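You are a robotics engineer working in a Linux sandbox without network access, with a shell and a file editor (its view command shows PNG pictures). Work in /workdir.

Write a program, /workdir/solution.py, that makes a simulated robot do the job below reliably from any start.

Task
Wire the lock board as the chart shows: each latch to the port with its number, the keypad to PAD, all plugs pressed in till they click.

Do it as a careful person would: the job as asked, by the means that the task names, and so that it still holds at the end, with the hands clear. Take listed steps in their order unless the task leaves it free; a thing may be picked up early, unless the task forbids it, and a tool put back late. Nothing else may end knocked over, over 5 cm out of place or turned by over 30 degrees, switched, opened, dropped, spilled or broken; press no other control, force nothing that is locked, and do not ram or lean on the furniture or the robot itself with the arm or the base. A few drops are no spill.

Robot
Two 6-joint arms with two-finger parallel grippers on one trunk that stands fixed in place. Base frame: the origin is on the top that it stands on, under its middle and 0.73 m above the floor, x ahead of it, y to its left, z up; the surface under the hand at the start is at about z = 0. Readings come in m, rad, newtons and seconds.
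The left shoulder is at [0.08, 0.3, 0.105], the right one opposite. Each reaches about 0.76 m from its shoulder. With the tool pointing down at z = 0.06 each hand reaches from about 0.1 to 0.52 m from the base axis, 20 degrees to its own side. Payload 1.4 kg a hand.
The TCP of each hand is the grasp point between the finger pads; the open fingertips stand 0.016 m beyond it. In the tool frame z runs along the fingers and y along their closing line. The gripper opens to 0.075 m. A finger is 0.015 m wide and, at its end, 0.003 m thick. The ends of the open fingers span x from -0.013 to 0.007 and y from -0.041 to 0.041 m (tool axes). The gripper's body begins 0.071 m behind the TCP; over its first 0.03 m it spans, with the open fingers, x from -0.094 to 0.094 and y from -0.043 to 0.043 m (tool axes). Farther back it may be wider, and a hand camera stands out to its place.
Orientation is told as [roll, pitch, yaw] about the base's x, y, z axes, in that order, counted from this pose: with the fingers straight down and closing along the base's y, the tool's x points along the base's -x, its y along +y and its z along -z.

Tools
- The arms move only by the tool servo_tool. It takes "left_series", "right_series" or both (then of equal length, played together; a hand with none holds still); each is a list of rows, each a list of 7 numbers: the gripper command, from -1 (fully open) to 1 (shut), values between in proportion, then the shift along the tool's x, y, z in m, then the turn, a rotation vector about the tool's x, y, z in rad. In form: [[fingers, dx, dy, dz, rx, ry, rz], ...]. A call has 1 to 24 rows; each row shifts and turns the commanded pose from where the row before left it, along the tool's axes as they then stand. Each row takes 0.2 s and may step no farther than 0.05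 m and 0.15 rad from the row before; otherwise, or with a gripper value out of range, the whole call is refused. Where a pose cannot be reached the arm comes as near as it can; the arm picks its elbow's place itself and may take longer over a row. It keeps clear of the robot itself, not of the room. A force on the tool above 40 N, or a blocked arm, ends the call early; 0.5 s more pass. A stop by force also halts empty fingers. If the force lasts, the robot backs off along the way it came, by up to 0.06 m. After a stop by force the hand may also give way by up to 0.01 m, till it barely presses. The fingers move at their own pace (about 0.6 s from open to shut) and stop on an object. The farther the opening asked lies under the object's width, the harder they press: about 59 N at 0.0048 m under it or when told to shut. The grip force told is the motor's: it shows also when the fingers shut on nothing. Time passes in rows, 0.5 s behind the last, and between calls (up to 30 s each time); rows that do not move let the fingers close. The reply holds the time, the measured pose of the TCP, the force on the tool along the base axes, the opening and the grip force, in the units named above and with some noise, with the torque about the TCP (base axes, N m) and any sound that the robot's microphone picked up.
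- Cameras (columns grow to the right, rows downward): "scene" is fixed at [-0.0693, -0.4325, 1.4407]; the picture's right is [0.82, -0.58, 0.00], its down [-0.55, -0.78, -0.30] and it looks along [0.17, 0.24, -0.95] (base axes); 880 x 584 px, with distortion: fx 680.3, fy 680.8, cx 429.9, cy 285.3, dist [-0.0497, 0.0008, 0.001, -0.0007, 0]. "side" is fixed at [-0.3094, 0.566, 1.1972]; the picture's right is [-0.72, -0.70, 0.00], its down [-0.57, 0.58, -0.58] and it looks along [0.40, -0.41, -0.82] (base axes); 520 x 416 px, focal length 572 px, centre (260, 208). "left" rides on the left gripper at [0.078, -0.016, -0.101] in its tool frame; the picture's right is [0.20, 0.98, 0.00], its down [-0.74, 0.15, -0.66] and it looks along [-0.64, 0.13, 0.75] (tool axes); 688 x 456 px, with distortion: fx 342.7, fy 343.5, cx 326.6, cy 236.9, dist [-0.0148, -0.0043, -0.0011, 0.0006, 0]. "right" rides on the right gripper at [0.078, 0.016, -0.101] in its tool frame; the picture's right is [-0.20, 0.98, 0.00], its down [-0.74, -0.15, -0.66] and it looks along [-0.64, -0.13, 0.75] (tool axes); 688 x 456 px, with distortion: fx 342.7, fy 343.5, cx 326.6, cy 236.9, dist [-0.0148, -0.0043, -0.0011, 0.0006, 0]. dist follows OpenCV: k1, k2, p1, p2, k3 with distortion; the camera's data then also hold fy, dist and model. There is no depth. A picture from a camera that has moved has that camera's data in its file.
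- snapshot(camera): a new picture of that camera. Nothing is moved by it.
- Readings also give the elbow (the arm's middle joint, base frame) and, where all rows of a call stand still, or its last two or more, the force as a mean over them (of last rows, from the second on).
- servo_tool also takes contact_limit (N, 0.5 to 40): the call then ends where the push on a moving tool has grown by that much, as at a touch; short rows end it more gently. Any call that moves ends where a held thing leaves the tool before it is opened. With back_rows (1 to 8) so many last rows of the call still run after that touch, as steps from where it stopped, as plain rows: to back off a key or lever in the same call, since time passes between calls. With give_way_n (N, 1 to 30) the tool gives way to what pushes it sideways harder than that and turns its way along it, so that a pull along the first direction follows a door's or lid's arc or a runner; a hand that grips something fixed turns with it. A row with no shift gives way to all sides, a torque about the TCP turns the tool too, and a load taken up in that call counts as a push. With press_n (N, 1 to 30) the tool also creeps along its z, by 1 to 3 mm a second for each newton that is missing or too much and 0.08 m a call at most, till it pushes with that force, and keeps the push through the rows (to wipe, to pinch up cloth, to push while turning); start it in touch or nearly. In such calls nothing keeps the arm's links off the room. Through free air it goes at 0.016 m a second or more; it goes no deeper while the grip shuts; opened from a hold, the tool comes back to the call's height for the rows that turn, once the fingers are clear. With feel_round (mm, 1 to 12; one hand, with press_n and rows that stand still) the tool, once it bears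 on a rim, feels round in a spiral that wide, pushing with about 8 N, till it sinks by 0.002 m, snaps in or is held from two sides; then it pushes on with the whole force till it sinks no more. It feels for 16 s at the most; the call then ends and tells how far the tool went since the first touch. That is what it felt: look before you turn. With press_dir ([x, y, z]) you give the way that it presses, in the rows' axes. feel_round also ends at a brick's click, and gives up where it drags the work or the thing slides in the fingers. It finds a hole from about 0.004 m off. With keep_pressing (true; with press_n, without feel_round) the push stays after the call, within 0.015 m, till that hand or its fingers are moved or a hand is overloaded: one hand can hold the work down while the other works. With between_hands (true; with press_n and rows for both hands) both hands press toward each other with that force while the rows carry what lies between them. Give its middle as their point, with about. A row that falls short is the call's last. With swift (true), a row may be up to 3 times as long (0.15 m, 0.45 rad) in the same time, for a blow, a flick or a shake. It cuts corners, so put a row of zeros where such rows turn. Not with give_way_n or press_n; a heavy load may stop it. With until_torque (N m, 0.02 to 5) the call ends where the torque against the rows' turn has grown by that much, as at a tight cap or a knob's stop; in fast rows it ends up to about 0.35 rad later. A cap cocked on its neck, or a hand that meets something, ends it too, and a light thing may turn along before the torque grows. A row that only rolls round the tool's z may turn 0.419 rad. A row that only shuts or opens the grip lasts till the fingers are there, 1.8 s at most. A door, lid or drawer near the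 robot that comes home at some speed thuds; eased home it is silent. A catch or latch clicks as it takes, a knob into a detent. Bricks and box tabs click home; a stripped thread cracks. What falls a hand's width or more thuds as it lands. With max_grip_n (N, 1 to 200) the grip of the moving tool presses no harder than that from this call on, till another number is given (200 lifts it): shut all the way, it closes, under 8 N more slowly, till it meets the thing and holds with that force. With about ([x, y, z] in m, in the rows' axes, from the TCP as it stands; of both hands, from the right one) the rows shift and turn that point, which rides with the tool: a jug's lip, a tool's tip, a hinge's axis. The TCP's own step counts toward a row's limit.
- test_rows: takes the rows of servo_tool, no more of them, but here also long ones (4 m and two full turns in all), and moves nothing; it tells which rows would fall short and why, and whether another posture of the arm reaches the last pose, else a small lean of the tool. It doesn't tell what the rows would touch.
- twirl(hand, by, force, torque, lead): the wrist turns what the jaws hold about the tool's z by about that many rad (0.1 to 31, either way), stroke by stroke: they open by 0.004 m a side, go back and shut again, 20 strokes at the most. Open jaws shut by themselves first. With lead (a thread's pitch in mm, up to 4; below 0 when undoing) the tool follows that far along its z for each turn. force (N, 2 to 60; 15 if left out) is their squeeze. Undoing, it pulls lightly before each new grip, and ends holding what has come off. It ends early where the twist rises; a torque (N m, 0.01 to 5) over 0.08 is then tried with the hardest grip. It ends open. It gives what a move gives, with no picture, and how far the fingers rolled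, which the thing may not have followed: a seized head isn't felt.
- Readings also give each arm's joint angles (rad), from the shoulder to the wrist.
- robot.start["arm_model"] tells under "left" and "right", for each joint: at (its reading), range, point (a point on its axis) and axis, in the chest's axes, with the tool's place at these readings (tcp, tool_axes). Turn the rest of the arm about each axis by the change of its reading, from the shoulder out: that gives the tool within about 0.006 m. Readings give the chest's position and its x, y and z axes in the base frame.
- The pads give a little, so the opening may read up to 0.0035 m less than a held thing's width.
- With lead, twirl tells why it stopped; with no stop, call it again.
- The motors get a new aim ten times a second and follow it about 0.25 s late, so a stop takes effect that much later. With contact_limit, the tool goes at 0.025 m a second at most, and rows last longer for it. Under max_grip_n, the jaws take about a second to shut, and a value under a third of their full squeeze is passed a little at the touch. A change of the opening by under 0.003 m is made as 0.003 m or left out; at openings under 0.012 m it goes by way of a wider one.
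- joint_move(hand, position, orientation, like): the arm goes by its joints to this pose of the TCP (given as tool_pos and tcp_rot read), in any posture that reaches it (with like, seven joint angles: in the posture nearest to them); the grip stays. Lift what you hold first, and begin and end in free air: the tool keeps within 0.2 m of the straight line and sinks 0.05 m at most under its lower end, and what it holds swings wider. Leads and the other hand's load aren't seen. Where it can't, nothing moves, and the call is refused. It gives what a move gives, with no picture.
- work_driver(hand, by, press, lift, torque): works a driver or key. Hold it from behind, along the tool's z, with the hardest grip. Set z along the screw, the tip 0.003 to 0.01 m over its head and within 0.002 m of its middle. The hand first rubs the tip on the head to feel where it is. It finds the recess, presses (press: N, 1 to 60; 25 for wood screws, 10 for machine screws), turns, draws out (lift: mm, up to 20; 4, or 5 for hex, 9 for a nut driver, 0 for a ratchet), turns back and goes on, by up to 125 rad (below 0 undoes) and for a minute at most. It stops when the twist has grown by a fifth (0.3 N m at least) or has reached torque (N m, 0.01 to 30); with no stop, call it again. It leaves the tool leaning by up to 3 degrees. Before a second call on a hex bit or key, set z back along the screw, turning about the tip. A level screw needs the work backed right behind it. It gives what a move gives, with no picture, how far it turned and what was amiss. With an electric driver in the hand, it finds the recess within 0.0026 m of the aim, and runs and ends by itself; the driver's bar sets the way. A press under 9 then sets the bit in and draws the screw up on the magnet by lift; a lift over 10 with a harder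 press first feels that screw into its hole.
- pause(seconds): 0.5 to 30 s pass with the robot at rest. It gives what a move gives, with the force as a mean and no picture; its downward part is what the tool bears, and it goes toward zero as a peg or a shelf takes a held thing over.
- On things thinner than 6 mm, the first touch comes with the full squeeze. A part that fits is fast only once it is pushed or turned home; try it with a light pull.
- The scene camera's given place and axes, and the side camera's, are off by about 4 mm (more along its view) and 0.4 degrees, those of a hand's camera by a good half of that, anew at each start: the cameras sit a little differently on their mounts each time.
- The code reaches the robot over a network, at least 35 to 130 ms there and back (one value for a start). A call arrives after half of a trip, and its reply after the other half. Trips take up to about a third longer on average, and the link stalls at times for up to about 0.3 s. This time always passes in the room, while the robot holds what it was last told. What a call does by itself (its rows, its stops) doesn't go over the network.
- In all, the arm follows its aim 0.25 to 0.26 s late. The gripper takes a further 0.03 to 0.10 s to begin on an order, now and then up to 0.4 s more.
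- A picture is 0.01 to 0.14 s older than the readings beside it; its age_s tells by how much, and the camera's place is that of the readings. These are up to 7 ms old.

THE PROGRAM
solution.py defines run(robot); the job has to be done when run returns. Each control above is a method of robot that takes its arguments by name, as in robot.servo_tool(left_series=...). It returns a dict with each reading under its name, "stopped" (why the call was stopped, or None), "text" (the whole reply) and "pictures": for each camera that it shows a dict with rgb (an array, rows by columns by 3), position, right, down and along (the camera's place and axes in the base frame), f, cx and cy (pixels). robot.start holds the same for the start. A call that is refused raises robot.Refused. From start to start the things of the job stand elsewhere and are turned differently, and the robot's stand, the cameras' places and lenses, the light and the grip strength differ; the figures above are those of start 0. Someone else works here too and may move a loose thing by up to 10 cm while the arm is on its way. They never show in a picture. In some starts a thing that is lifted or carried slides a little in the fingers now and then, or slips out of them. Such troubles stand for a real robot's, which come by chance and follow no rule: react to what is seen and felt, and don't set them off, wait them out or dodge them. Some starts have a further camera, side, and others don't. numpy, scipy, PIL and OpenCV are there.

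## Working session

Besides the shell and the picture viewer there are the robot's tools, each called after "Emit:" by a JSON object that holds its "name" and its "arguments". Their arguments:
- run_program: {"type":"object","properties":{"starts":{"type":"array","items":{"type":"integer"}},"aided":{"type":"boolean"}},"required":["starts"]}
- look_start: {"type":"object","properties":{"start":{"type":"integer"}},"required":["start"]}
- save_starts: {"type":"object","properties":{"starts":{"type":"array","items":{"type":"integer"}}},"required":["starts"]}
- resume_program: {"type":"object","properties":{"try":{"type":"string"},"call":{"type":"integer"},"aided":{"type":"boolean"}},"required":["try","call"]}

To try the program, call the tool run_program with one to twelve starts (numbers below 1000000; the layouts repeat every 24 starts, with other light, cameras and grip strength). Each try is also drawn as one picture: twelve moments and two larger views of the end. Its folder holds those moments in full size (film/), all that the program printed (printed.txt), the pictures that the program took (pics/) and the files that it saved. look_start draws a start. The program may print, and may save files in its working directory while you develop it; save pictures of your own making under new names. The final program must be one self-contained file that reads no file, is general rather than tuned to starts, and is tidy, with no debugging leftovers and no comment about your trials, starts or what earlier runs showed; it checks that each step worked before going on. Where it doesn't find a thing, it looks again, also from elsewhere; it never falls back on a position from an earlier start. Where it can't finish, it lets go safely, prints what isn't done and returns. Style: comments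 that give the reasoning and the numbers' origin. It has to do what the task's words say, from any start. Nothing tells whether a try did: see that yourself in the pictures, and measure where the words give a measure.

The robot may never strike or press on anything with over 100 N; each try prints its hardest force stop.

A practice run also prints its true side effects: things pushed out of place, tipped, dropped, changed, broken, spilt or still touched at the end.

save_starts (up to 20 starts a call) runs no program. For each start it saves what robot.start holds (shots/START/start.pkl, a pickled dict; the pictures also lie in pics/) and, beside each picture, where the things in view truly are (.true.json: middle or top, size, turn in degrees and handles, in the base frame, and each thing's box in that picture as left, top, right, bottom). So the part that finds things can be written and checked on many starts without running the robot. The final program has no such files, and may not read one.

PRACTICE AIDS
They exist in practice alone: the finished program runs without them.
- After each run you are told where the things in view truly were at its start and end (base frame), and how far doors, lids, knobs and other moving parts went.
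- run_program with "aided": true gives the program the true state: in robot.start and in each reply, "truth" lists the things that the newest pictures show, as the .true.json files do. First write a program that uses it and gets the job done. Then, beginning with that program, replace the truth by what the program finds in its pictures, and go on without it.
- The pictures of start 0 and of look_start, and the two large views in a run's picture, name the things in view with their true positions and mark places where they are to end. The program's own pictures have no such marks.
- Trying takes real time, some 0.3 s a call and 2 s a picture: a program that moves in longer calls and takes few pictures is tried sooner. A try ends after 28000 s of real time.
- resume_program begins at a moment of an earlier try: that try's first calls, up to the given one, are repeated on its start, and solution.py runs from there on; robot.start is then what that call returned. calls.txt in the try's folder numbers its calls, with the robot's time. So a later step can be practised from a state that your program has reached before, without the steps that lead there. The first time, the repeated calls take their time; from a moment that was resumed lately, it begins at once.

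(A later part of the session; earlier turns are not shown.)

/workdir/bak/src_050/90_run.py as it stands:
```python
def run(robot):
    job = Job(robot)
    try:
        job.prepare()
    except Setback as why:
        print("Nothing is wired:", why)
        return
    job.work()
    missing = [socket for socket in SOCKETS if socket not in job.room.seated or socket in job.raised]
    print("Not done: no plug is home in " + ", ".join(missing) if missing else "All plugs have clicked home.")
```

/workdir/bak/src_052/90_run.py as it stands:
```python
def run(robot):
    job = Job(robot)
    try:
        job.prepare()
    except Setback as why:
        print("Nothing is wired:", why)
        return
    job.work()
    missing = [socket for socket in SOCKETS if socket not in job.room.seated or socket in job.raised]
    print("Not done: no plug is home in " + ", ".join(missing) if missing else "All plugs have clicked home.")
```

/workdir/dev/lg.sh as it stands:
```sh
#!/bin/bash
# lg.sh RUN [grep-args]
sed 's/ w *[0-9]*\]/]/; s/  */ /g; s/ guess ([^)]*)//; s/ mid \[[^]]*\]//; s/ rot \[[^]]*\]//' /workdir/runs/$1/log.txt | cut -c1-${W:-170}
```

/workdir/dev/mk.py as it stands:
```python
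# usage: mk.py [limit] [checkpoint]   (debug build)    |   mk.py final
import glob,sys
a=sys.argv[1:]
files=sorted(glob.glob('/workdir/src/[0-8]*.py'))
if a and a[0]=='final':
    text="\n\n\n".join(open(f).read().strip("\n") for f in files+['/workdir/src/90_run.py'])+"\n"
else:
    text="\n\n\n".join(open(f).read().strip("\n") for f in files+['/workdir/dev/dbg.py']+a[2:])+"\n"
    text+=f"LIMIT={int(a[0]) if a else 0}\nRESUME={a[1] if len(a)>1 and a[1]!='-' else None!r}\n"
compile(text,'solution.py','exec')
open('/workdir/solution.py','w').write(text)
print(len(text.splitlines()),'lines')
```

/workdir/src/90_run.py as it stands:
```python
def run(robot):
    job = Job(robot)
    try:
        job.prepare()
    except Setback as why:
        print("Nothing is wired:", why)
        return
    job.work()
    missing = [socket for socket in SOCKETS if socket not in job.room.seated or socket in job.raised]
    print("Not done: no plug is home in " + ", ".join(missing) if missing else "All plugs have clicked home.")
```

```bash
cd /workdir; W=170 dev/lg.sh 055_start125 | grep "CONNECT\|RECOVER\|!! \|pop\|LAYING\|END\|RAISED\|best of\|TURN\|settled off" | cut -c1-170 | head -70
```

```text
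[ 3 5.9] === CONNECT blue keypad PAD
[ 19 30.9] best of 2: 13.7 b[-277.2 -464.6 9.8] hd-156 tl89 y0.0 q0.80 right [-271.1 -461.9 18.3] f-156 t24 r0
[ 29 52.8] settled off [1.2 0.9 1.6]
[ 33 57.6] best of 1: 13.4 b[-238.8 -263.2 9. ] hd-77 tl90 y0.0 q1.00 left [-240.9 -253.9 15.1] f103 t-35 r-0
[ 33 57.6] best of 1: 10.1 b[-281.2 -236.8 9. ] hd-167 tl90 y0.0 q1.00 left [-276.4 -235.7 16.5] f-167 t15 r0
[ 33 57.6] best of 1: 12.7 b[-242.5 -207.9 9. ] hd-91 tl90 y0.0 q1.00 left [-242.4 -199.2 16.6] f89 t-25 r-0
[ 33 57.6] best of 1: 9.6 b[-277.5 -172.1 9. ] hd179 tl90 y0.0 q1.00 left [-272.5 -172.2 16.5] f179 t15 r0
[ 33 57.6] best of 1: 12.4 b[-115.3 -266.4 9. ] hd-37 tl90 y0.0 q1.00 left [-122.9 -260.7 15.1] f143 t-35 r-0
[ 33 57.6] best of 1: 9.1 b[-164.7 -273.6 9. ] hd-127 tl90 y0.0 q1.00 left [-160.7 -268.1 17.4] f-127 t25 r0
[ 33 57.6] best of 1: 8.3 b[-185. 50.8 9. ] hd133 tl90 y0.0 q1.00 left [-181.2 46.8 18.4] f133 t15 r0
[ 33 57.6] best of 1: 7.9 b[-135. 49.2 9. ] hd43 tl90 y0.0 q1.00 left [-141.5 43. 19.2] f43 t35 r0
[ 33 57.6] LAYING [-160. 50. 2.]
[ 33 57.6] TURN (x3.4 y0.0 z10.9 a61) -> 25 at [-112. -132. 18.] way [ 0. -1. 0.] tilts [-20. -20.]
[ 38 74.1] settled off [ 0.1 1.9 -0.5]
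[ 42 78.8] settled off [-1.1 -0.4 -0.9]
[ 46 83.0] settled off [-0.2 -1.4 -1.4]
[ 51 87.9] settled off [ 0.4 0.8 -0.6]
[ 65 113.6] !! servo_tool heard snap stopped None
[ 69 118.4] === CONNECT blue PAD keypad
[ 73 121.5] END b[-152.8 67.7 9.9] hd69 tl91 y1.0 q0.95
[ 73 121.5] best of 1: 7.5 b[-152.8 67.7 9.9] hd69 tl91 y1.0 q0.95 left [-155.4 60.9 17.5] f69 t36 r-0
[ 81 138.9] settled off [-0.3 -0.2 0.9]
[ 85 143.1] TURN (x-3.7 y0.0 z7.8 a55) -> 15 at [-80. 70. 18.] way [ 0. -1. 0.] tilts [-10. -10.]
[ 91 155.4] settled off [-3.3 -3. 0.2]
[ 97 161.3] settled off [-2. -2.1 -0.8]
[ 103 166.7] settled off [-1. -0.8 -0.6]
[ 109 172.0] settled off [-0.6 -2.2 -0.2]
[ 115 177.8] settled off [-3.7 -0.4 -1.4]
[ 140 214.2] !! servo_tool heard snap stopped None
[ 144 218.6] === CONNECT red latch 3 port 3
[ 152 229.7] best of 6: 8.9 r[-211.5 266.8 7.1] hd-72 tl90 y0.0 q0.93 left [-213.5 271.9 16.5] f-72 t15 r-2
[ 157 246.1] settled off [-1.4 0.3 1.3]
[ 161 250.2] best of 1: 8.2 r[-157.5 252.2 9. ] hd-180 tl90 y0.0 q1.00 left [-152.6 252.2 16.5] f-180 t15 r0
[ 161 250.2] best of 1: 10.7 r[-122.5 287.8 9. ] hd90 tl90 y0.0 q1.00 left [-121.8 281.1 17.4] f103 t24 r6
[ 161 250.2] best of 1: 8.4 r[-24.8 293.2 9. ] hd128 tl90 y0.0 q1.00 left [-21.8 289.3 16.5] f128 t15 r0
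[ 161 250.2] best of 1: 12.2 r[ 24.8 286.8 9. ] hd38 tl90 y0.0 q1.00 left [ 17.3 281. 15.1] f-142 t-35 r-0
[ 161 250.2] best of 1: 7.9 r[-83.6 261.7 9. ] hd154 tl90 y0.0 q1.00 left [-79.1 259.6 16.5] f154 t15 r0
[ 161 250.2] best of 1: 11.8 r[-36.4 278.3 9. ] hd64 tl90 y0.0 q1.00 left [-40.5 269.7 15.1] f-116 t-35 r-0
[ 161 250.2] best of 1: 9.2 r[ 16.2 337.7 9. ] hd117 tl90 y0.0 q1.00 left [ 19.5 331.2 16.8] f117 t35 r0
[ 161 250.2] best of 1: 13.1 r[ 63.8 322.3 9. ] hd27 tl90 y0.0 q1.00 left [ 55.3 318. 15.1] f-153 t-35 r-0
[ 161 250.2] best of 1: 7.8 r[ 18.4 262.5 9. ] hd105 tl90 y0.0 q1.00 left [ 20.1 256. 17.4] f105 t25 r0
[ 161 250.2] best of 1: 13.1 r[ 61.6 237.5 9. ] hd15 tl90 y0.0 q1.00 left [ 52.1 234.9 19.3] f-165 t-25 r-0
[ 161 250.2] LAYING [-140. 270. 2.]
[ 161 250.2] TURN (x2.8 y-0.1 z9.5 a76) -> 25 at [-115.5 202. 18. ] way [ 0. -1. 0.] tilts [-23.5 -20. ]
[ 164 265.2] settled off [-0.4 -0.9 -1.8]
[ 168 269.4] settled off [-0. -1.3 -0.6]
[ 174 274.6] settled off [ 0.3 -1. -0.3]
[ 178 278.4] settled off [-0.9 1.4 -1.4]
[ 192 301.2] !! servo_tool heard snap stopped None
[ 196 305.6] === CONNECT stop
[ 196 305.6] END seated ['keypad', 'PAD', 'latch 3']
```

```bash
cd /workdir; mkdir -p bak/src_056 && cp src/*.py bak/src_056/; python3 dev/mk.py 0
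```

```text
2495 lines
```

Emit:
{"name": "run_program", "arguments": {"starts": [132,133,134,135,136,137,138,139,140,141,142,143]}}

```text
start 132: the program ran to its end; ended at 1433 s after 810 calls; force stops 0; side effects: none; picture: runs/056_start132/film.png
truly, at the start (base frame, m): red lead middle [0.125, 0.557, 0.003]; red plug middle [0.067, 0.48, 0.007], turned -22.0 degrees; red lead middle [0.187, -0.21, 0.003]; red plug middle [0.205, -0.114, 0.007], turned -176.0 degrees; red plug middle [0.157, -0.117, 0.007], turned -176.0 degrees; red lead middle [0.257, 0.57, 0.003]; red plug middle [0.231, 0.476, 0.007], turned -1.0 degrees; red plug middle [0.279, 0.475, 0.007], turned -1.0 degrees; red lead middle [0.288, -0.183, 0.003]; red plug middle [0.312, -0.089, 0.007], turned 180.0 degrees; red plug middle [0.264, -0.089, 0.007], turned 180.0 degrees; red lead middle [0.355, 0.569, 0.003]; red plug middle [0.316, 0.48, 0.007], turned -9.0 degrees; red plug middle [0.364, 0.472, 0.007], turned -9.0 degrees; red lead middle [0.434, -0.164, 0.003]; red plug middle [0.498, -0.091, 0.007], turned 153.0 degrees
truly, at the end (base frame, m): red lead middle [0.313, 0.105, 0.053]; red plug middle [0.316, 0.177, 0.031], turned -165.0 degrees; red plug middle [0.26, 0.055, 0.031], turned -179.0 degrees; red lead middle [0.389, 0.106, 0.093]; red plug middle [0.34, 0.055, 0.032], turned -89.0 degrees; red plug middle [0.401, 0.176, 0.032], turned 14.0 degrees; red lead middle [0.356, 0.253, 0.042]; red plug middle [0.315, 0.233, 0.032], turned -31.0 degrees; red plug middle [0.34, 0.354, 0.032], turned -45.0 degrees; red lead middle [0.418, 0.157, 0.07]; red plug middle [0.42, 0.055, 0.031], turned -89.0 degrees; red plug middle [0.357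, 0.233, 0.032], turned -120.0 degrees; red lead middle [0.328, 0.255, 0.05]; red plug middle [0.26, 0.355, 0.031], turned 59.0 degrees; red plug middle [0.358, 0.177, 0.032], turned 30.0 degrees; red lead middle [0.452, 0.289, 0.078]
Setback: the plug can't be taken as it lies
Setback: the plug can't be pushed in as it is held
Setback: the plug can't be pushed in as it is held
Setback: something holds the left hand back
seated 14 t 1433.2 wall 2602

start 133: the program ran to its end; ended at 1374 s after 855 calls; force stops 0; side effects: none; picture: runs/056_start133/film.png
truly, at the start (base frame, m): red lead middle [0.168, 0.522, 0.003]; red plug middle [0.144, 0.428, 0.007], turned -29.0 degrees; red lead middle [0.203, -0.119, 0.004]; red plug middle [0.216, -0.022, 0.007], turned -175.0 degrees; red plug middle [0.168, -0.028, 0.007], turned -175.0 degrees; red lead middle [0.344, 0.681, 0.003]; red plug middle [0.307, 0.592, 0.007], turned -8.0 degrees; red plug middle [0.355, 0.585, 0.007], turned -8.0 degrees; red lead middle [0.375, -0.15, 0.003]; red plug middle [0.357, -0.055, 0.007], turned -155.0 degrees; red plug middle [0.313, -0.075, 0.007], turned -155.0 degrees; red lead middle [0.592, 0.601, 0.003]; red plug middle [0.522, 0.534, 0.007], turned -32.0 degrees; red plug middle [0.563, 0.509, 0.007], turned -32.0 degrees; red lead middle [0.501, -0.15, 0.003]; red plug middle [0.495, -0.053, 0.007], turned -162.0 degrees
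truly, at the end (base frame, m): red lead middle [0.356, 0.163, 0.051]; red plug middle [0.31, 0.105, 0.031], turned -179.0 degrees; red plug middle [0.365, 0.227, 0.032], turned 73.0 degrees; red lead middle [0.354, 0.286, 0.069]; red plug middle [0.31, 0.404, 0.032], turned -1.0 degrees; red plug middle [0.408, 0.227, 0.032], turned 46.0 degrees; red lead middle [0.423, 0.338, 0.046]; red plug middle [0.39, 0.405, 0.031], turned -135.0 degrees; red plug middle [0.366, 0.283, 0.032], turned 61.0 degrees; red lead middle [0.465, 0.205, 0.063]; red plug middle [0.47, 0.105, 0.032], turned -59.0 degrees; red plug middle [0.408, 0.283, 0.031], turned -77.0 degrees; red lead middle [0.498, 0.336, 0.073]; red plug middle [0.47, 0.405, 0.031], turned -45.0 degrees; red plug middle [0.45, 0.283, 0.032], turned 60.0 degrees; red lead middle [0.408, 0.173, 0.047]
Setback: the plug does not click into port 5
seated 14 t 1373.6 wall 2775

start 134: the program ran to its end; ended at 1017 s after 605 calls; force stops 0; side effects: none; picture: runs/056_start134/film.png
truly, at the start (base frame, m): red lead middle [0.144, 0.527, 0.003]; red plug middle [0.104, 0.439, 0.007], turned -10.0 degrees; red plug middle [0.151, 0.431, 0.007], turned -10.0 degrees; red lead middle [0.181, -0.09, 0.003]; red plug middle [0.163, 0.005, 0.007], turned -155.0 degrees; red plug middle [0.119, -0.015, 0.007], turned -155.0 degrees; red lead middle [0.339, 0.655, 0.003]; red plug middle [0.294, 0.57, 0.007], turned -17.0 degrees; red plug middle [0.339, 0.558, 0.007], turned -16.0 degrees; red lead middle [0.289, -0.112, 0.003]; red plug middle [0.321, -0.021, 0.007], turned 175.0 degrees; red plug middle [0.273, -0.017, 0.007], turned 175.0 degrees; red lead middle [0.429, 0.641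, 0.003]; red plug middle [0.389, 0.555, 0.007], turned -14.0 degrees; red plug middle [0.43, 0.544, 0.007], turned -6.0 degrees; red lead middle [0.427, -0.169, 0.003]
truly, at the end (base frame, m): red lead middle [0.367, 0.325, 0.093]; red plug middle [0.408, 0.227, 0.031], turned -30.0 degrees; red plug middle [0.31, 0.405, 0.031], turned 30.0 degrees; red lead middle [0.448, 0.15, 0.066]; red plug middle [0.39, 0.105, 0.031], turned -165.0 degrees; red plug middle [0.45, 0.227, 0.031], turned -1.0 degrees; red lead middle [0.351, 0.377, 0.055]; red plug middle [0.366, 0.283, 0.031], turned -15.0 degrees; red plug middle [0.39, 0.405, 0.031], turned 0.0 degrees; red lead middle [0.42, 0.173, 0.044]; red plug middle [0.47, 0.105, 0.031], turned -150.0 degrees; red plug middle [0.408, 0.283, 0.031], turned -61.0 degrees; red lead middle [0.439, 0.369, 0.1]; red plug middle [0.45, 0.283, 0.031], turned -120.0 degrees; red plug middle [0.47, 0.405, 0.031], turned -1.0 degrees; red lead middle [0.374, 0.149, 0.077]
seated 14 t 1017.2 wall 2049

start 135: the program ran to its end; ended at 2040 s after 1206 calls; force stops 2, the hardest at 40 N; side effects: none; picture: runs/056_start135/film.png
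truly, at the start (base frame, m): red lead middle [0.187, 0.631, 0.003]; red plug middle [0.187, 0.534, 0.007], turned 14.0 degrees; red plug middle [0.234, 0.546, 0.007], turned 14.0 degrees; red lead middle [0.195, -0.158, 0.008]; red plug middle [0.24, -0.073, 0.007], turned 166.0 degrees; red plug middle [0.193, -0.061, 0.007], turned 166.0 degrees; red lead middle [0.287, 0.656, 0.003]; red plug middle [0.279, 0.559, 0.007], turned 10.0 degrees; red plug middle [0.326, 0.567, 0.007], turned 10.0 degrees; red lead middle [0.284, -0.147, 0.003]; red plug middle [0.328, -0.061, 0.007], turned 167.0 degrees; red plug middle [0.281, -0.05, 0.007], turned 167.0 degrees; red lead middle [0.511, 0.65, 0.003]; red plug middle [0.446, 0.578, 0.007], turned -28.0 degrees; red plug middle [0.488, 0.555, 0.007], turned -28.0 degrees; red lead middle [0.404, -0.138, 0.003]
truly, at the end (base frame, m): red lead middle [0.339, 0.373, 0.054]; red plug middle [0.366, 0.283, 0.031], turned -15.0 degrees; red plug middle [0.389, 0.405, 0.032], turned -1.0 degrees; red lead middle [0.356, 0.178, 0.047]; red plug middle [0.31, 0.105, 0.031], turned 135.0 degrees; red plug middle [0.366, 0.227, 0.031], turned 105.0 degrees; red lead middle [0.37, 0.313, 0.055]; red plug middle [0.31, 0.405, 0.032], turned 74.0 degrees; red plug middle [0.408, 0.227, 0.031], turned -74.0 degrees; red lead middle [0.498, 0.336, 0.045]; red plug middle [0.45, 0.283, 0.031], turned -165.0 degrees; red plug middle [0.47, 0.405, 0.031], turned 30.0 degrees; red lead middle [0.452, 0.195, 0.056]; red plug middle [0.408, 0.283, 0.032], turned -106.0 degrees; red plug middle [0.47, 0.105, 0.031], turned -120.0 degrees; red lead middle [0.414, 0.179, 0.045]
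Setback: the fingers hold no plug by its body
The plug has come out of port 2
Setback: the plug does not click into latch 2
Setback: the plug can't be pushed in as it is held
The plug has come out of port 6
The plug has come out of port 5
seated 14 t 2040.2 wall 3684

start 136: the program ran to its end; ended at 2029 s after 1239 calls; force stops 2, the hardest at 40 N; side effects: none; picture: runs/056_start136/film.png
truly, at the start (base frame, m): red lead middle [0.182, 0.388, 0.003]; red plug middle [0.17, 0.291, 0.007], turned 7.0 degrees; red plug middle [0.217, 0.297, 0.007], turned 7.0 degrees; red lead middle [0.178, -0.38, 0.003]; red plug middle [0.229, -0.298, 0.007], turned 162.0 degrees; red plug middle [0.183, -0.283, 0.007], turned 162.0 degrees; red lead middle [0.317, 0.368, 0.003]; red plug middle [0.294, 0.274, 0.007], turned 0.0 degrees; red plug middle [0.342, 0.274, 0.007], turned 0.0 degrees; red lead middle [0.273, -0.408, 0.004]; red plug middle [0.326, -0.326, 0.007], turned 164.0 degrees; red plug middle [0.28, -0.311, 0.007], turned 160.0 degrees; red lead middle [0.458, 0.379, 0.003]; red plug middle [0.408, 0.296, 0.007], turned -17.0 degrees; red plug middle [0.454, 0.282, 0.007], turned -17.0 degrees; red lead middle [0.411, -0.377, 0.003]
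truly, at the end (base frame, m): red lead middle [0.504, 0.073, 0.066]; red plug middle [0.45, 0.033, 0.031], turned -120.0 degrees; red plug middle [0.471, 0.155, 0.032], turned -61.0 degrees; red lead middle [0.373, -0.089, 0.051]; red plug middle [0.31, -0.145, 0.031], turned -90.0 degrees; red plug middle [0.366, -0.023, 0.031], turned -16.0 degrees; red lead middle [0.37, 0.126, 0.049]; red plug middle [0.367, 0.033, 0.032], turned -176.0 degrees; red plug middle [0.39, 0.155, 0.032], turned -178.0 degrees; red lead middle [0.412, -0.114, 0.042]; red plug middle [0.45, -0.023, 0.031], turned -164.0 degrees; red plug middle [0.39, -0.145, 0.031], turned -134.0 degrees; red lead middle [0.356, 0.061, 0.043]; red plug middle [0.31, 0.154, 0.032], turned 59.0 degrees; red plug middle [0.408, -0.022, 0.032], turned 179.0 degrees; red lead middle [0.467, -0.048, 0.061]
Setback: the plug does not click into port 5
Setback: the plug is no longer where it was
Setback: the plug can't be pushed in as it is held
Setback: the left arm was stopped: stopped in row 4 (left hand): the held thing left the tool; the commanded pose is now the measured one
Setback: the plug can't be pushed in as it is held
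Setback: the plug can't be pushed in as it is held
Setback: the fingers hold no plug by its body
Setback: the fingers hold no plug by its body
seated 14 t 2029.1 wall 3723

start 137: the program ran to its end; ended at 2357 s after 1453 calls; force stops 1, the hardest at 40 N; side effects: none; picture: runs/056_start137/film.png
truly, at the start (base frame, m): red lead middle [0.112, 0.569, 0.003]; red plug middle [0.124, 0.472, 0.007], turned 21.0 degrees; red plug middle [0.169, 0.49, 0.007], turned 21.0 degrees; red lead middle [0.228, -0.131, 0.003]; red plug middle [0.246, -0.036, 0.007], turned -176.0 degrees; red plug middle [0.198, -0.039, 0.007], turned -176.0 degrees; red lead middle [0.276, 0.654, 0.003]; red plug middle [0.283, 0.557, 0.007], turned 19.0 degrees; red plug middle [0.328, 0.572, 0.007], turned 19.0 degrees; red lead middle [0.327, -0.132, 0.003]; red plug middle [0.336, -0.036, 0.007], turned -171.0 degrees; red plug middle [0.289, -0.044, 0.007], turned -171.0 degrees; red lead middle [0.416, 0.646, 0.003]; red plug middle [0.402, 0.55, 0.007], turned 6.0 degrees; red plug middle [0.45, 0.555, 0.007], turned 6.0 degrees; red lead middle [0.451, -0.147, 0.003]
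truly, at the end (base frame, m): red lead middle [0.387, 0.328, 0.053]; red plug middle [0.407, 0.226, 0.032], turned -45.0 degrees; red plug middle [0.31, 0.405, 0.031], turned -15.0 degrees; red lead middle [0.458, 0.154, 0.071]; red plug middle [0.39, 0.105, 0.031], turned -135.0 degrees; red plug middle [0.451, 0.227, 0.032], turned -60.0 degrees; red lead middle [0.367, 0.322, 0.046]; red plug middle [0.39, 0.405, 0.031], turned -15.0 degrees; red plug middle [0.366, 0.283, 0.032], turned -31.0 degrees; red lead middle [0.467, 0.21, 0.043]; red plug middle [0.47, 0.105, 0.031], turned -60.0 degrees; red plug middle [0.408, 0.283, 0.031], turned -105.0 degrees; red lead middle [0.49, 0.345, 0.04]; red plug middle [0.469, 0.405, 0.032], turned -60.0 degrees; red plug middle [0.45, 0.283, 0.031], turned 150.0 degrees; red lead middle [0.374, 0.15, 0.069]
Setback: the plug can't be pushed in as it is held
Setback: the plug does not click into keypad
Setback: the plug can't be pushed in as it is held
Setback: the plug does not click into keypad
Setback: the plug does not click into keypad
Setback: the plug is no longer where it was
Setback: the plug is no longer where it was
Setback: the left arm was stopped: out of reach
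Setback: the left arm was stopped: out of reach
Setback: the left arm was stopped: out of reach
seated 14 t 2357.3 wall 4017

start 138: the program ran to its end; ended at 1202 s after 699 calls; force stops 1, the hardest at 40 N; side effects: none; picture: runs/056_start138/film.png
truly, at the start (base frame, m): red lead middle [0.189, 0.42, 0.003]; red plug middle [0.157, 0.328, 0.007], turned -5.0 degrees; red plug middle [0.205, 0.324, 0.007], turned -5.0 degrees; red lead middle [0.241, -0.344, 0.004]; red plug middle [0.238, -0.247, 0.007], turned -165.0 degrees; red plug middle [0.192, -0.26, 0.007], turned -164.0 degrees; red lead middle [0.337, 0.422, 0.003]; red plug middle [0.302, 0.332, 0.007], turned -7.0 degrees; red plug middle [0.35, 0.326, 0.007], turned -7.0 degrees; red lead middle [0.33, -0.321, 0.003]; red plug middle [0.354, -0.228, 0.007], turned 180.0 degrees; red plug middle [0.306, -0.228, 0.007], turned 180.0 degrees; red lead middle [0.409, 0.471, 0.003]; red plug middle [0.412, 0.375, 0.007], turned 16.0 degrees; red plug middle [0.458, 0.388, 0.007], turned 16.0 degrees; red lead middle [0.398, -0.351, 0.003]
truly, at the end (base frame, m): red lead middle [0.487, 0.123, 0.093]; red plug middle [0.45, 0.083, 0.031], turned -75.0 degrees; red plug middle [0.471, 0.204, 0.032], turned -63.0 degrees; red lead middle [0.349, -0.06, 0.076]; red plug middle [0.31, -0.095, 0.031], turned -89.0 degrees; red plug middle [0.365, 0.027, 0.032], turned -14.0 degrees; red lead middle [0.411, 0.156, 0.051]; red plug middle [0.39, 0.205, 0.031], turned -136.0 degrees; red plug middle [0.366, 0.083, 0.032], turned 119.0 degrees; red lead middle [0.422, -0.026, 0.05]; red plug middle [0.47, -0.095, 0.031], turned -120.0 degrees; red plug middle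 [0.408, 0.083, 0.031], turned -90.0 degrees; red lead middle [0.394, 0.129, 0.074]; red plug middle [0.31, 0.205, 0.031], turned -61.0 degrees; red plug middle [0.408, 0.027, 0.031], turned 105.0 degrees; red lead middle [0.43, -0.022, 0.048]
seated 14 t 1201.5 wall 2481

start 139: the program ran to its end; ended at 2306 s after 1463 calls; force stops 3, the hardest at 40 N; side effects: none; picture: runs/056_start139/film.png
truly, at the start (base frame, m): red lead middle [0.136, 0.573, 0.003]; red plug middle [0.095, 0.486, 0.007], turned -11.0 degrees; red plug middle [0.142, 0.477, 0.007], turned -11.0 degrees; red lead middle [0.325, -0.189, 0.005]; red plug middle [0.328, -0.092, 0.007], turned -168.0 degrees; red plug middle [0.281, -0.103, 0.007], turned -169.0 degrees; red lead middle [0.33, 0.638, 0.003]; red plug middle [0.283, 0.555, 0.007], turned -10.0 degrees; red plug middle [0.331, 0.539, 0.007], turned -16.0 degrees; red lead middle [0.302, -0.107, 0.01]; red plug middle [0.316, -0.013, 0.007], turned -175.0 degrees; red plug middle [0.268, -0.017, 0.007], turned -175.0 degrees; red lead middle [0.348, 0.646, 0.005]; red plug middle [0.383, 0.555, 0.007], turned 35.0 degrees; red plug middle [0.422, 0.584, 0.007], turned 34.0 degrees; red lead middle [0.464, -0.125, 0.003]
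truly, at the end (base frame, m): red lead middle [0.381, 0.325, 0.042]; red plug middle [0.408, 0.227, 0.031], turned -45.0 degrees; red plug middle [0.31, 0.405, 0.031], turned -15.0 degrees; red lead middle [0.448, 0.154, 0.059]; red plug middle [0.39, 0.105, 0.031], turned 16.0 degrees; red plug middle [0.45, 0.227, 0.031], turned -1.0 degrees; red lead middle [0.338, 0.376, 0.058]; red plug middle [0.365, 0.283, 0.032], turned -30.0 degrees; red plug middle [0.39, 0.405, 0.031], turned -15.0 degrees; red lead middle [0.475, 0.336, 0.071]; red plug middle [0.45, 0.282, 0.032], turned -121.0 degrees; red plug middle [0.47, 0.405, 0.031], turned -47.0 degrees; red lead middle [0.348, 0.202, 0.051]; red plug middle [0.31, 0.105, 0.031], turned -74.0 degrees; red plug middle [0.366, 0.227, 0.031], turned -60.0 degrees; red lead middle [0.452, 0.199, 0.062]
Setback: the left arm was stopped: stopped in row 3 (left hand): the force on the tool passed its limit at 40 N (the readings are from after the stop); the commanded pose is now the measured one
Setback: the left arm was stopped: stopped in row 1 (left hand): the force on the tool passed its limit at 40 N (the readings are from after the stop); the commanded pose is now the measured one
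Setback: the plug does not click into latch 2
Setback: the plug is no longer where it was
Setback: the plug can't be pushed in as it is held
Setback: the fingers hold no plug by its body
Setback: the plug can't be pushed in as it is held
Setback: the plug does not click into port 2
Setback: the plug has turned in the fingers
Setback: the plug does not click into port 2
seated 14 t 2305.6 wall 4346

start 140: the program ran to its end; ended at 1370 s after 801 calls; force stops 1, the hardest at 40 N; side effects: none; picture: runs/056_start140/film.png
truly, at the start (base frame, m): red lead middle [0.153, 0.327, 0.003]; red plug middle [0.149, 0.23, 0.007], turned 12.0 degrees; red plug middle [0.196, 0.24, 0.007], turned 12.0 degrees; red lead middle [0.23, -0.425, 0.003]; red plug middle [0.253, -0.331, 0.007], turned -180.0 degrees; red plug middle [0.206, -0.331, 0.007], turned 180.0 degrees; red lead middle [0.275, 0.352, 0.003]; red plug middle [0.289, 0.256, 0.007], turned 22.0 degrees; red plug middle [0.333, 0.275, 0.007], turned 22.0 degrees; red lead middle [0.296, -0.415, 0.003]; red plug middle [0.336, -0.327, 0.007], turned 170.0 degrees; red plug middle [0.288, -0.319, 0.007], turned 170.0 degrees; red lead middle [0.478, 0.37, 0.003]; red plug middle [0.432, 0.284, 0.007], turned -14.0 degrees; red plug middle [0.479, 0.273, 0.007], turned -14.0 degrees; red lead middle [0.505, -0.447, 0.004]
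truly, at the end (base frame, m): red lead middle [0.356, -0.004, 0.066]; red plug middle [0.408, -0.073, 0.032], turned -180.0 degrees; red plug middle [0.31, 0.104, 0.032], turned -76.0 degrees; red lead middle [0.407, -0.154, 0.046]; red plug middle [0.39, -0.195, 0.031], turned -135.0 degrees; red plug middle [0.45, -0.073, 0.031], turned -15.0 degrees; red lead middle [0.419, 0.031, 0.046]; red plug middle [0.39, 0.105, 0.032], turned -180.0 degrees; red plug middle [0.365, -0.017, 0.032], turned -90.0 degrees; red lead middle [0.468, -0.1, 0.048]; red plug middle [0.47, -0.195, 0.031], turned -121.0 degrees; red plug middle [0.408, -0.017, 0.031], turned -104.0 degrees; red lead middle [0.48, 0.04, 0.041]; red plug middle [0.47, 0.105, 0.032], turned -59.0 degrees; red plug middle [0.451, -0.017, 0.031], turned -105.0 degrees; red lead middle [0.384, -0.151, 0.053]
Setback: the plug can't be pushed in as it is held
Setback: the left arm was stopped: stopped in row 4 (left hand): the held thing left the tool; the commanded pose is now the measured one
Setback: the fingers hold no plug by its body
seated 14 t 1370.2 wall 2629

start 141: the program ran to its end; ended at 1616 s after 966 calls; force stops 2, the hardest at 40 N; side effects: none; picture: runs/056_start141/film.png
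truly, at the start (base frame, m): red lead middle [0.182, 0.557, 0.003]; red plug middle [0.126, 0.478, 0.007], turned -21.0 degrees; red plug middle [0.171, 0.461, 0.007], turned -21.0 degrees; red lead middle [0.203, -0.17, 0.003]; red plug middle [0.245, -0.082, 0.007], turned 169.0 degrees; red plug middle [0.198, -0.073, 0.007], turned 169.0 degrees; red lead middle [0.366, 0.676, 0.003]; red plug middle [0.314, 0.595, 0.007], turned -18.0 degrees; red plug middle [0.359, 0.58, 0.007], turned -18.0 degrees; red lead middle [0.309, -0.159, 0.003]; red plug middle [0.338, -0.067, 0.007], turned 176.0 degrees; red plug middle [0.291, -0.064, 0.007], turned 176.0 degrees; red lead middle [0.429, 0.664, 0.003]; red plug middle [0.401, 0.57, 0.007], turned -1.0 degrees; red plug middle [0.449, 0.57, 0.007], turned -1.0 degrees; red lead middle [0.439, -0.126, 0.003]
truly, at the end (base frame, m): red lead middle [0.416, 0.337, 0.05]; red plug middle [0.366, 0.283, 0.031], turned 136.0 degrees; red plug middle [0.39, 0.405, 0.031], turned -106.0 degrees; red lead middle [0.309, 0.182, 0.081]; red plug middle [0.366, 0.227, 0.031], turned -119.0 degrees; red plug middle [0.31, 0.106, 0.032], turned -165.0 degrees; red lead middle [0.386, 0.324, 0.068]; red plug middle [0.31, 0.405, 0.031], turned -16.0 degrees; red plug middle [0.408, 0.227, 0.032], turned 45.0 degrees; red lead middle [0.451, 0.146, 0.101]; red plug middle [0.45, 0.228, 0.032], turned 105.0 degrees; red plug middle [0.39, 0.105, 0.031], turned -136.0 degrees; red lead middle [0.499, 0.346, 0.055]; red plug middle [0.47, 0.405, 0.031], turned -59.0 degrees; red plug middle [0.45, 0.283, 0.031], turned -166.0 degrees; red lead middle [0.437, 0.173, 0.042]
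Setback: the plug does not click into PAD
Setback: the plug can't be pushed in as it is held
Setback: the left arm was stopped: stopped in row 1 (left hand): the force on the tool passed its limit at 40 N (the readings are from after the stop); the commanded pose is now the measured one
Setback: the left arm was stopped: stopped in row 4 (left hand): the held thing left the tool; the commanded pose is now the measured one
seated 14 t 1615.9 wall 3055

start 142: the program ran to its end; ended at 1321 s after 829 calls; force stops 1, the hardest at 40 N; side effects: none; picture: runs/056_start142/film.png
truly, at the start (base frame, m): red lead middle [0.186, 0.664, 0.003]; red plug middle [0.195, 0.567, 0.007], turned 19.0 degrees; red plug middle [0.24, 0.583, 0.007], turned 19.0 degrees; red lead middle [0.119, -0.058, 0.003]; red plug middle [0.157, 0.031, 0.007], turned 171.0 degrees; red plug middle [0.109, 0.039, 0.007], turned 171.0 degrees; red lead middle [0.304, 0.624, 0.003]; red plug middle [0.284, 0.529, 0.007], turned 2.0 degrees; red plug middle [0.332, 0.531, 0.007], turned 2.0 degrees; red lead middle [0.247, -0.112, 0.003]; red plug middle [0.314, -0.041, 0.007], turned 152.0 degrees; red plug middle [0.272, -0.018, 0.007], turned 151.0 degrees; red lead middle [0.449, 0.66, 0.003]; red plug middle [0.394, 0.58, 0.007], turned -20.0 degrees; red plug middle [0.439, 0.564, 0.007], turned -20.0 degrees; red lead middle [0.374, -0.107, 0.003]
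truly, at the end (base frame, m): red lead middle [0.391, 0.332, 0.051]; red plug middle [0.408, 0.227, 0.031], turned -45.0 degrees; red plug middle [0.31, 0.405, 0.031], turned -15.0 degrees; red lead middle [0.359, 0.193, 0.053]; red plug middle [0.31, 0.105, 0.031], turned -165.0 degrees; red plug middle [0.366, 0.227, 0.031], turned 180.0 degrees; red lead middle [0.341, 0.379, 0.059]; red plug middle [0.366, 0.283, 0.031], turned -30.0 degrees; red plug middle [0.39, 0.405, 0.031], turned -15.0 degrees; red lead middle [0.468, 0.21, 0.068]; red plug middle [0.47, 0.105, 0.031], turned -150.0 degrees; red plug middle [0.408, 0.283, 0.031], turned -75.0 degrees; red lead middle [0.486, 0.333, 0.066]; red plug middle [0.45, 0.283, 0.031], turned -165.0 degrees; red plug middle [0.47, 0.405, 0.032], turned -31.0 degrees; red lead middle [0.443, 0.156, 0.073]
Setback: the plug can't be pushed in as it is held
Setback: the plug is no longer where it was
Setback: the left arm was stopped: stopped in row 2 (left hand): the force on the tool passed its limit at 40 N (the readings are from after the stop); the commanded pose is now the measured one
seated 14 t 1320.5 wall 2486

start 143: the program ran to its end; ended at 1014 s after 586 calls; force stops 0; side effects: none; picture: runs/056_start143/film.png
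truly, at the start (base frame, m): red lead middle [0.107, 0.555, 0.003]; red plug middle [0.117, 0.459, 0.007], turned 20.0 degrees; red plug middle [0.162, 0.475, 0.007], turned 20.0 degrees; red lead middle [0.144, -0.057, 0.003]; red plug middle [0.127, 0.039, 0.007], turned -156.0 degrees; red plug middle [0.084, 0.019, 0.007], turned -156.0 degrees; red lead middle [0.269, 0.628, 0.003]; red plug middle [0.252, 0.533, 0.007], turned 4.0 degrees; red plug middle [0.3, 0.536, 0.007], turned 4.0 degrees; red lead middle [0.302, -0.143, 0.003]; red plug middle [0.327, -0.05, 0.007], turned 179.0 degrees; red plug middle [0.279, -0.049, 0.007], turned 179.0 degrees; red lead middle [0.446, 0.654, 0.003]; red plug middle [0.447, 0.557, 0.007], turned 14.0 degrees; red plug middle [0.493, 0.569, 0.007], turned 14.0 degrees; red lead middle [0.419, -0.136, 0.003]
truly, at the end (base frame, m): red lead middle [0.394, 0.331, 0.062]; red plug middle [0.408, 0.227, 0.031], turned -45.0 degrees; red plug middle [0.31, 0.405, 0.031], turned 15.0 degrees; red lead middle [0.359, 0.16, 0.059]; red plug middle [0.31, 0.105, 0.031], turned 180.0 degrees; red plug middle [0.366, 0.227, 0.031], turned 45.0 degrees; red lead middle [0.407, 0.317, 0.054]; red plug middle [0.366, 0.283, 0.031], turned -1.0 degrees; red plug middle [0.39, 0.405, 0.031], turned -16.0 degrees; red lead middle [0.443, 0.154, 0.108]; red plug middle [0.39, 0.105, 0.031], turned -165.0 degrees; red plug middle [0.45, 0.227, 0.031], turned -165.0 degrees; red lead middle [0.486, 0.348, 0.091]; red plug middle [0.47, 0.404, 0.032], turned -34.0 degrees; red plug middle [0.45, 0.283, 0.031], turned -165.0 degrees; red lead middle [0.47, 0.204, 0.067]
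seated 14 t 1014.2 wall 1921
```

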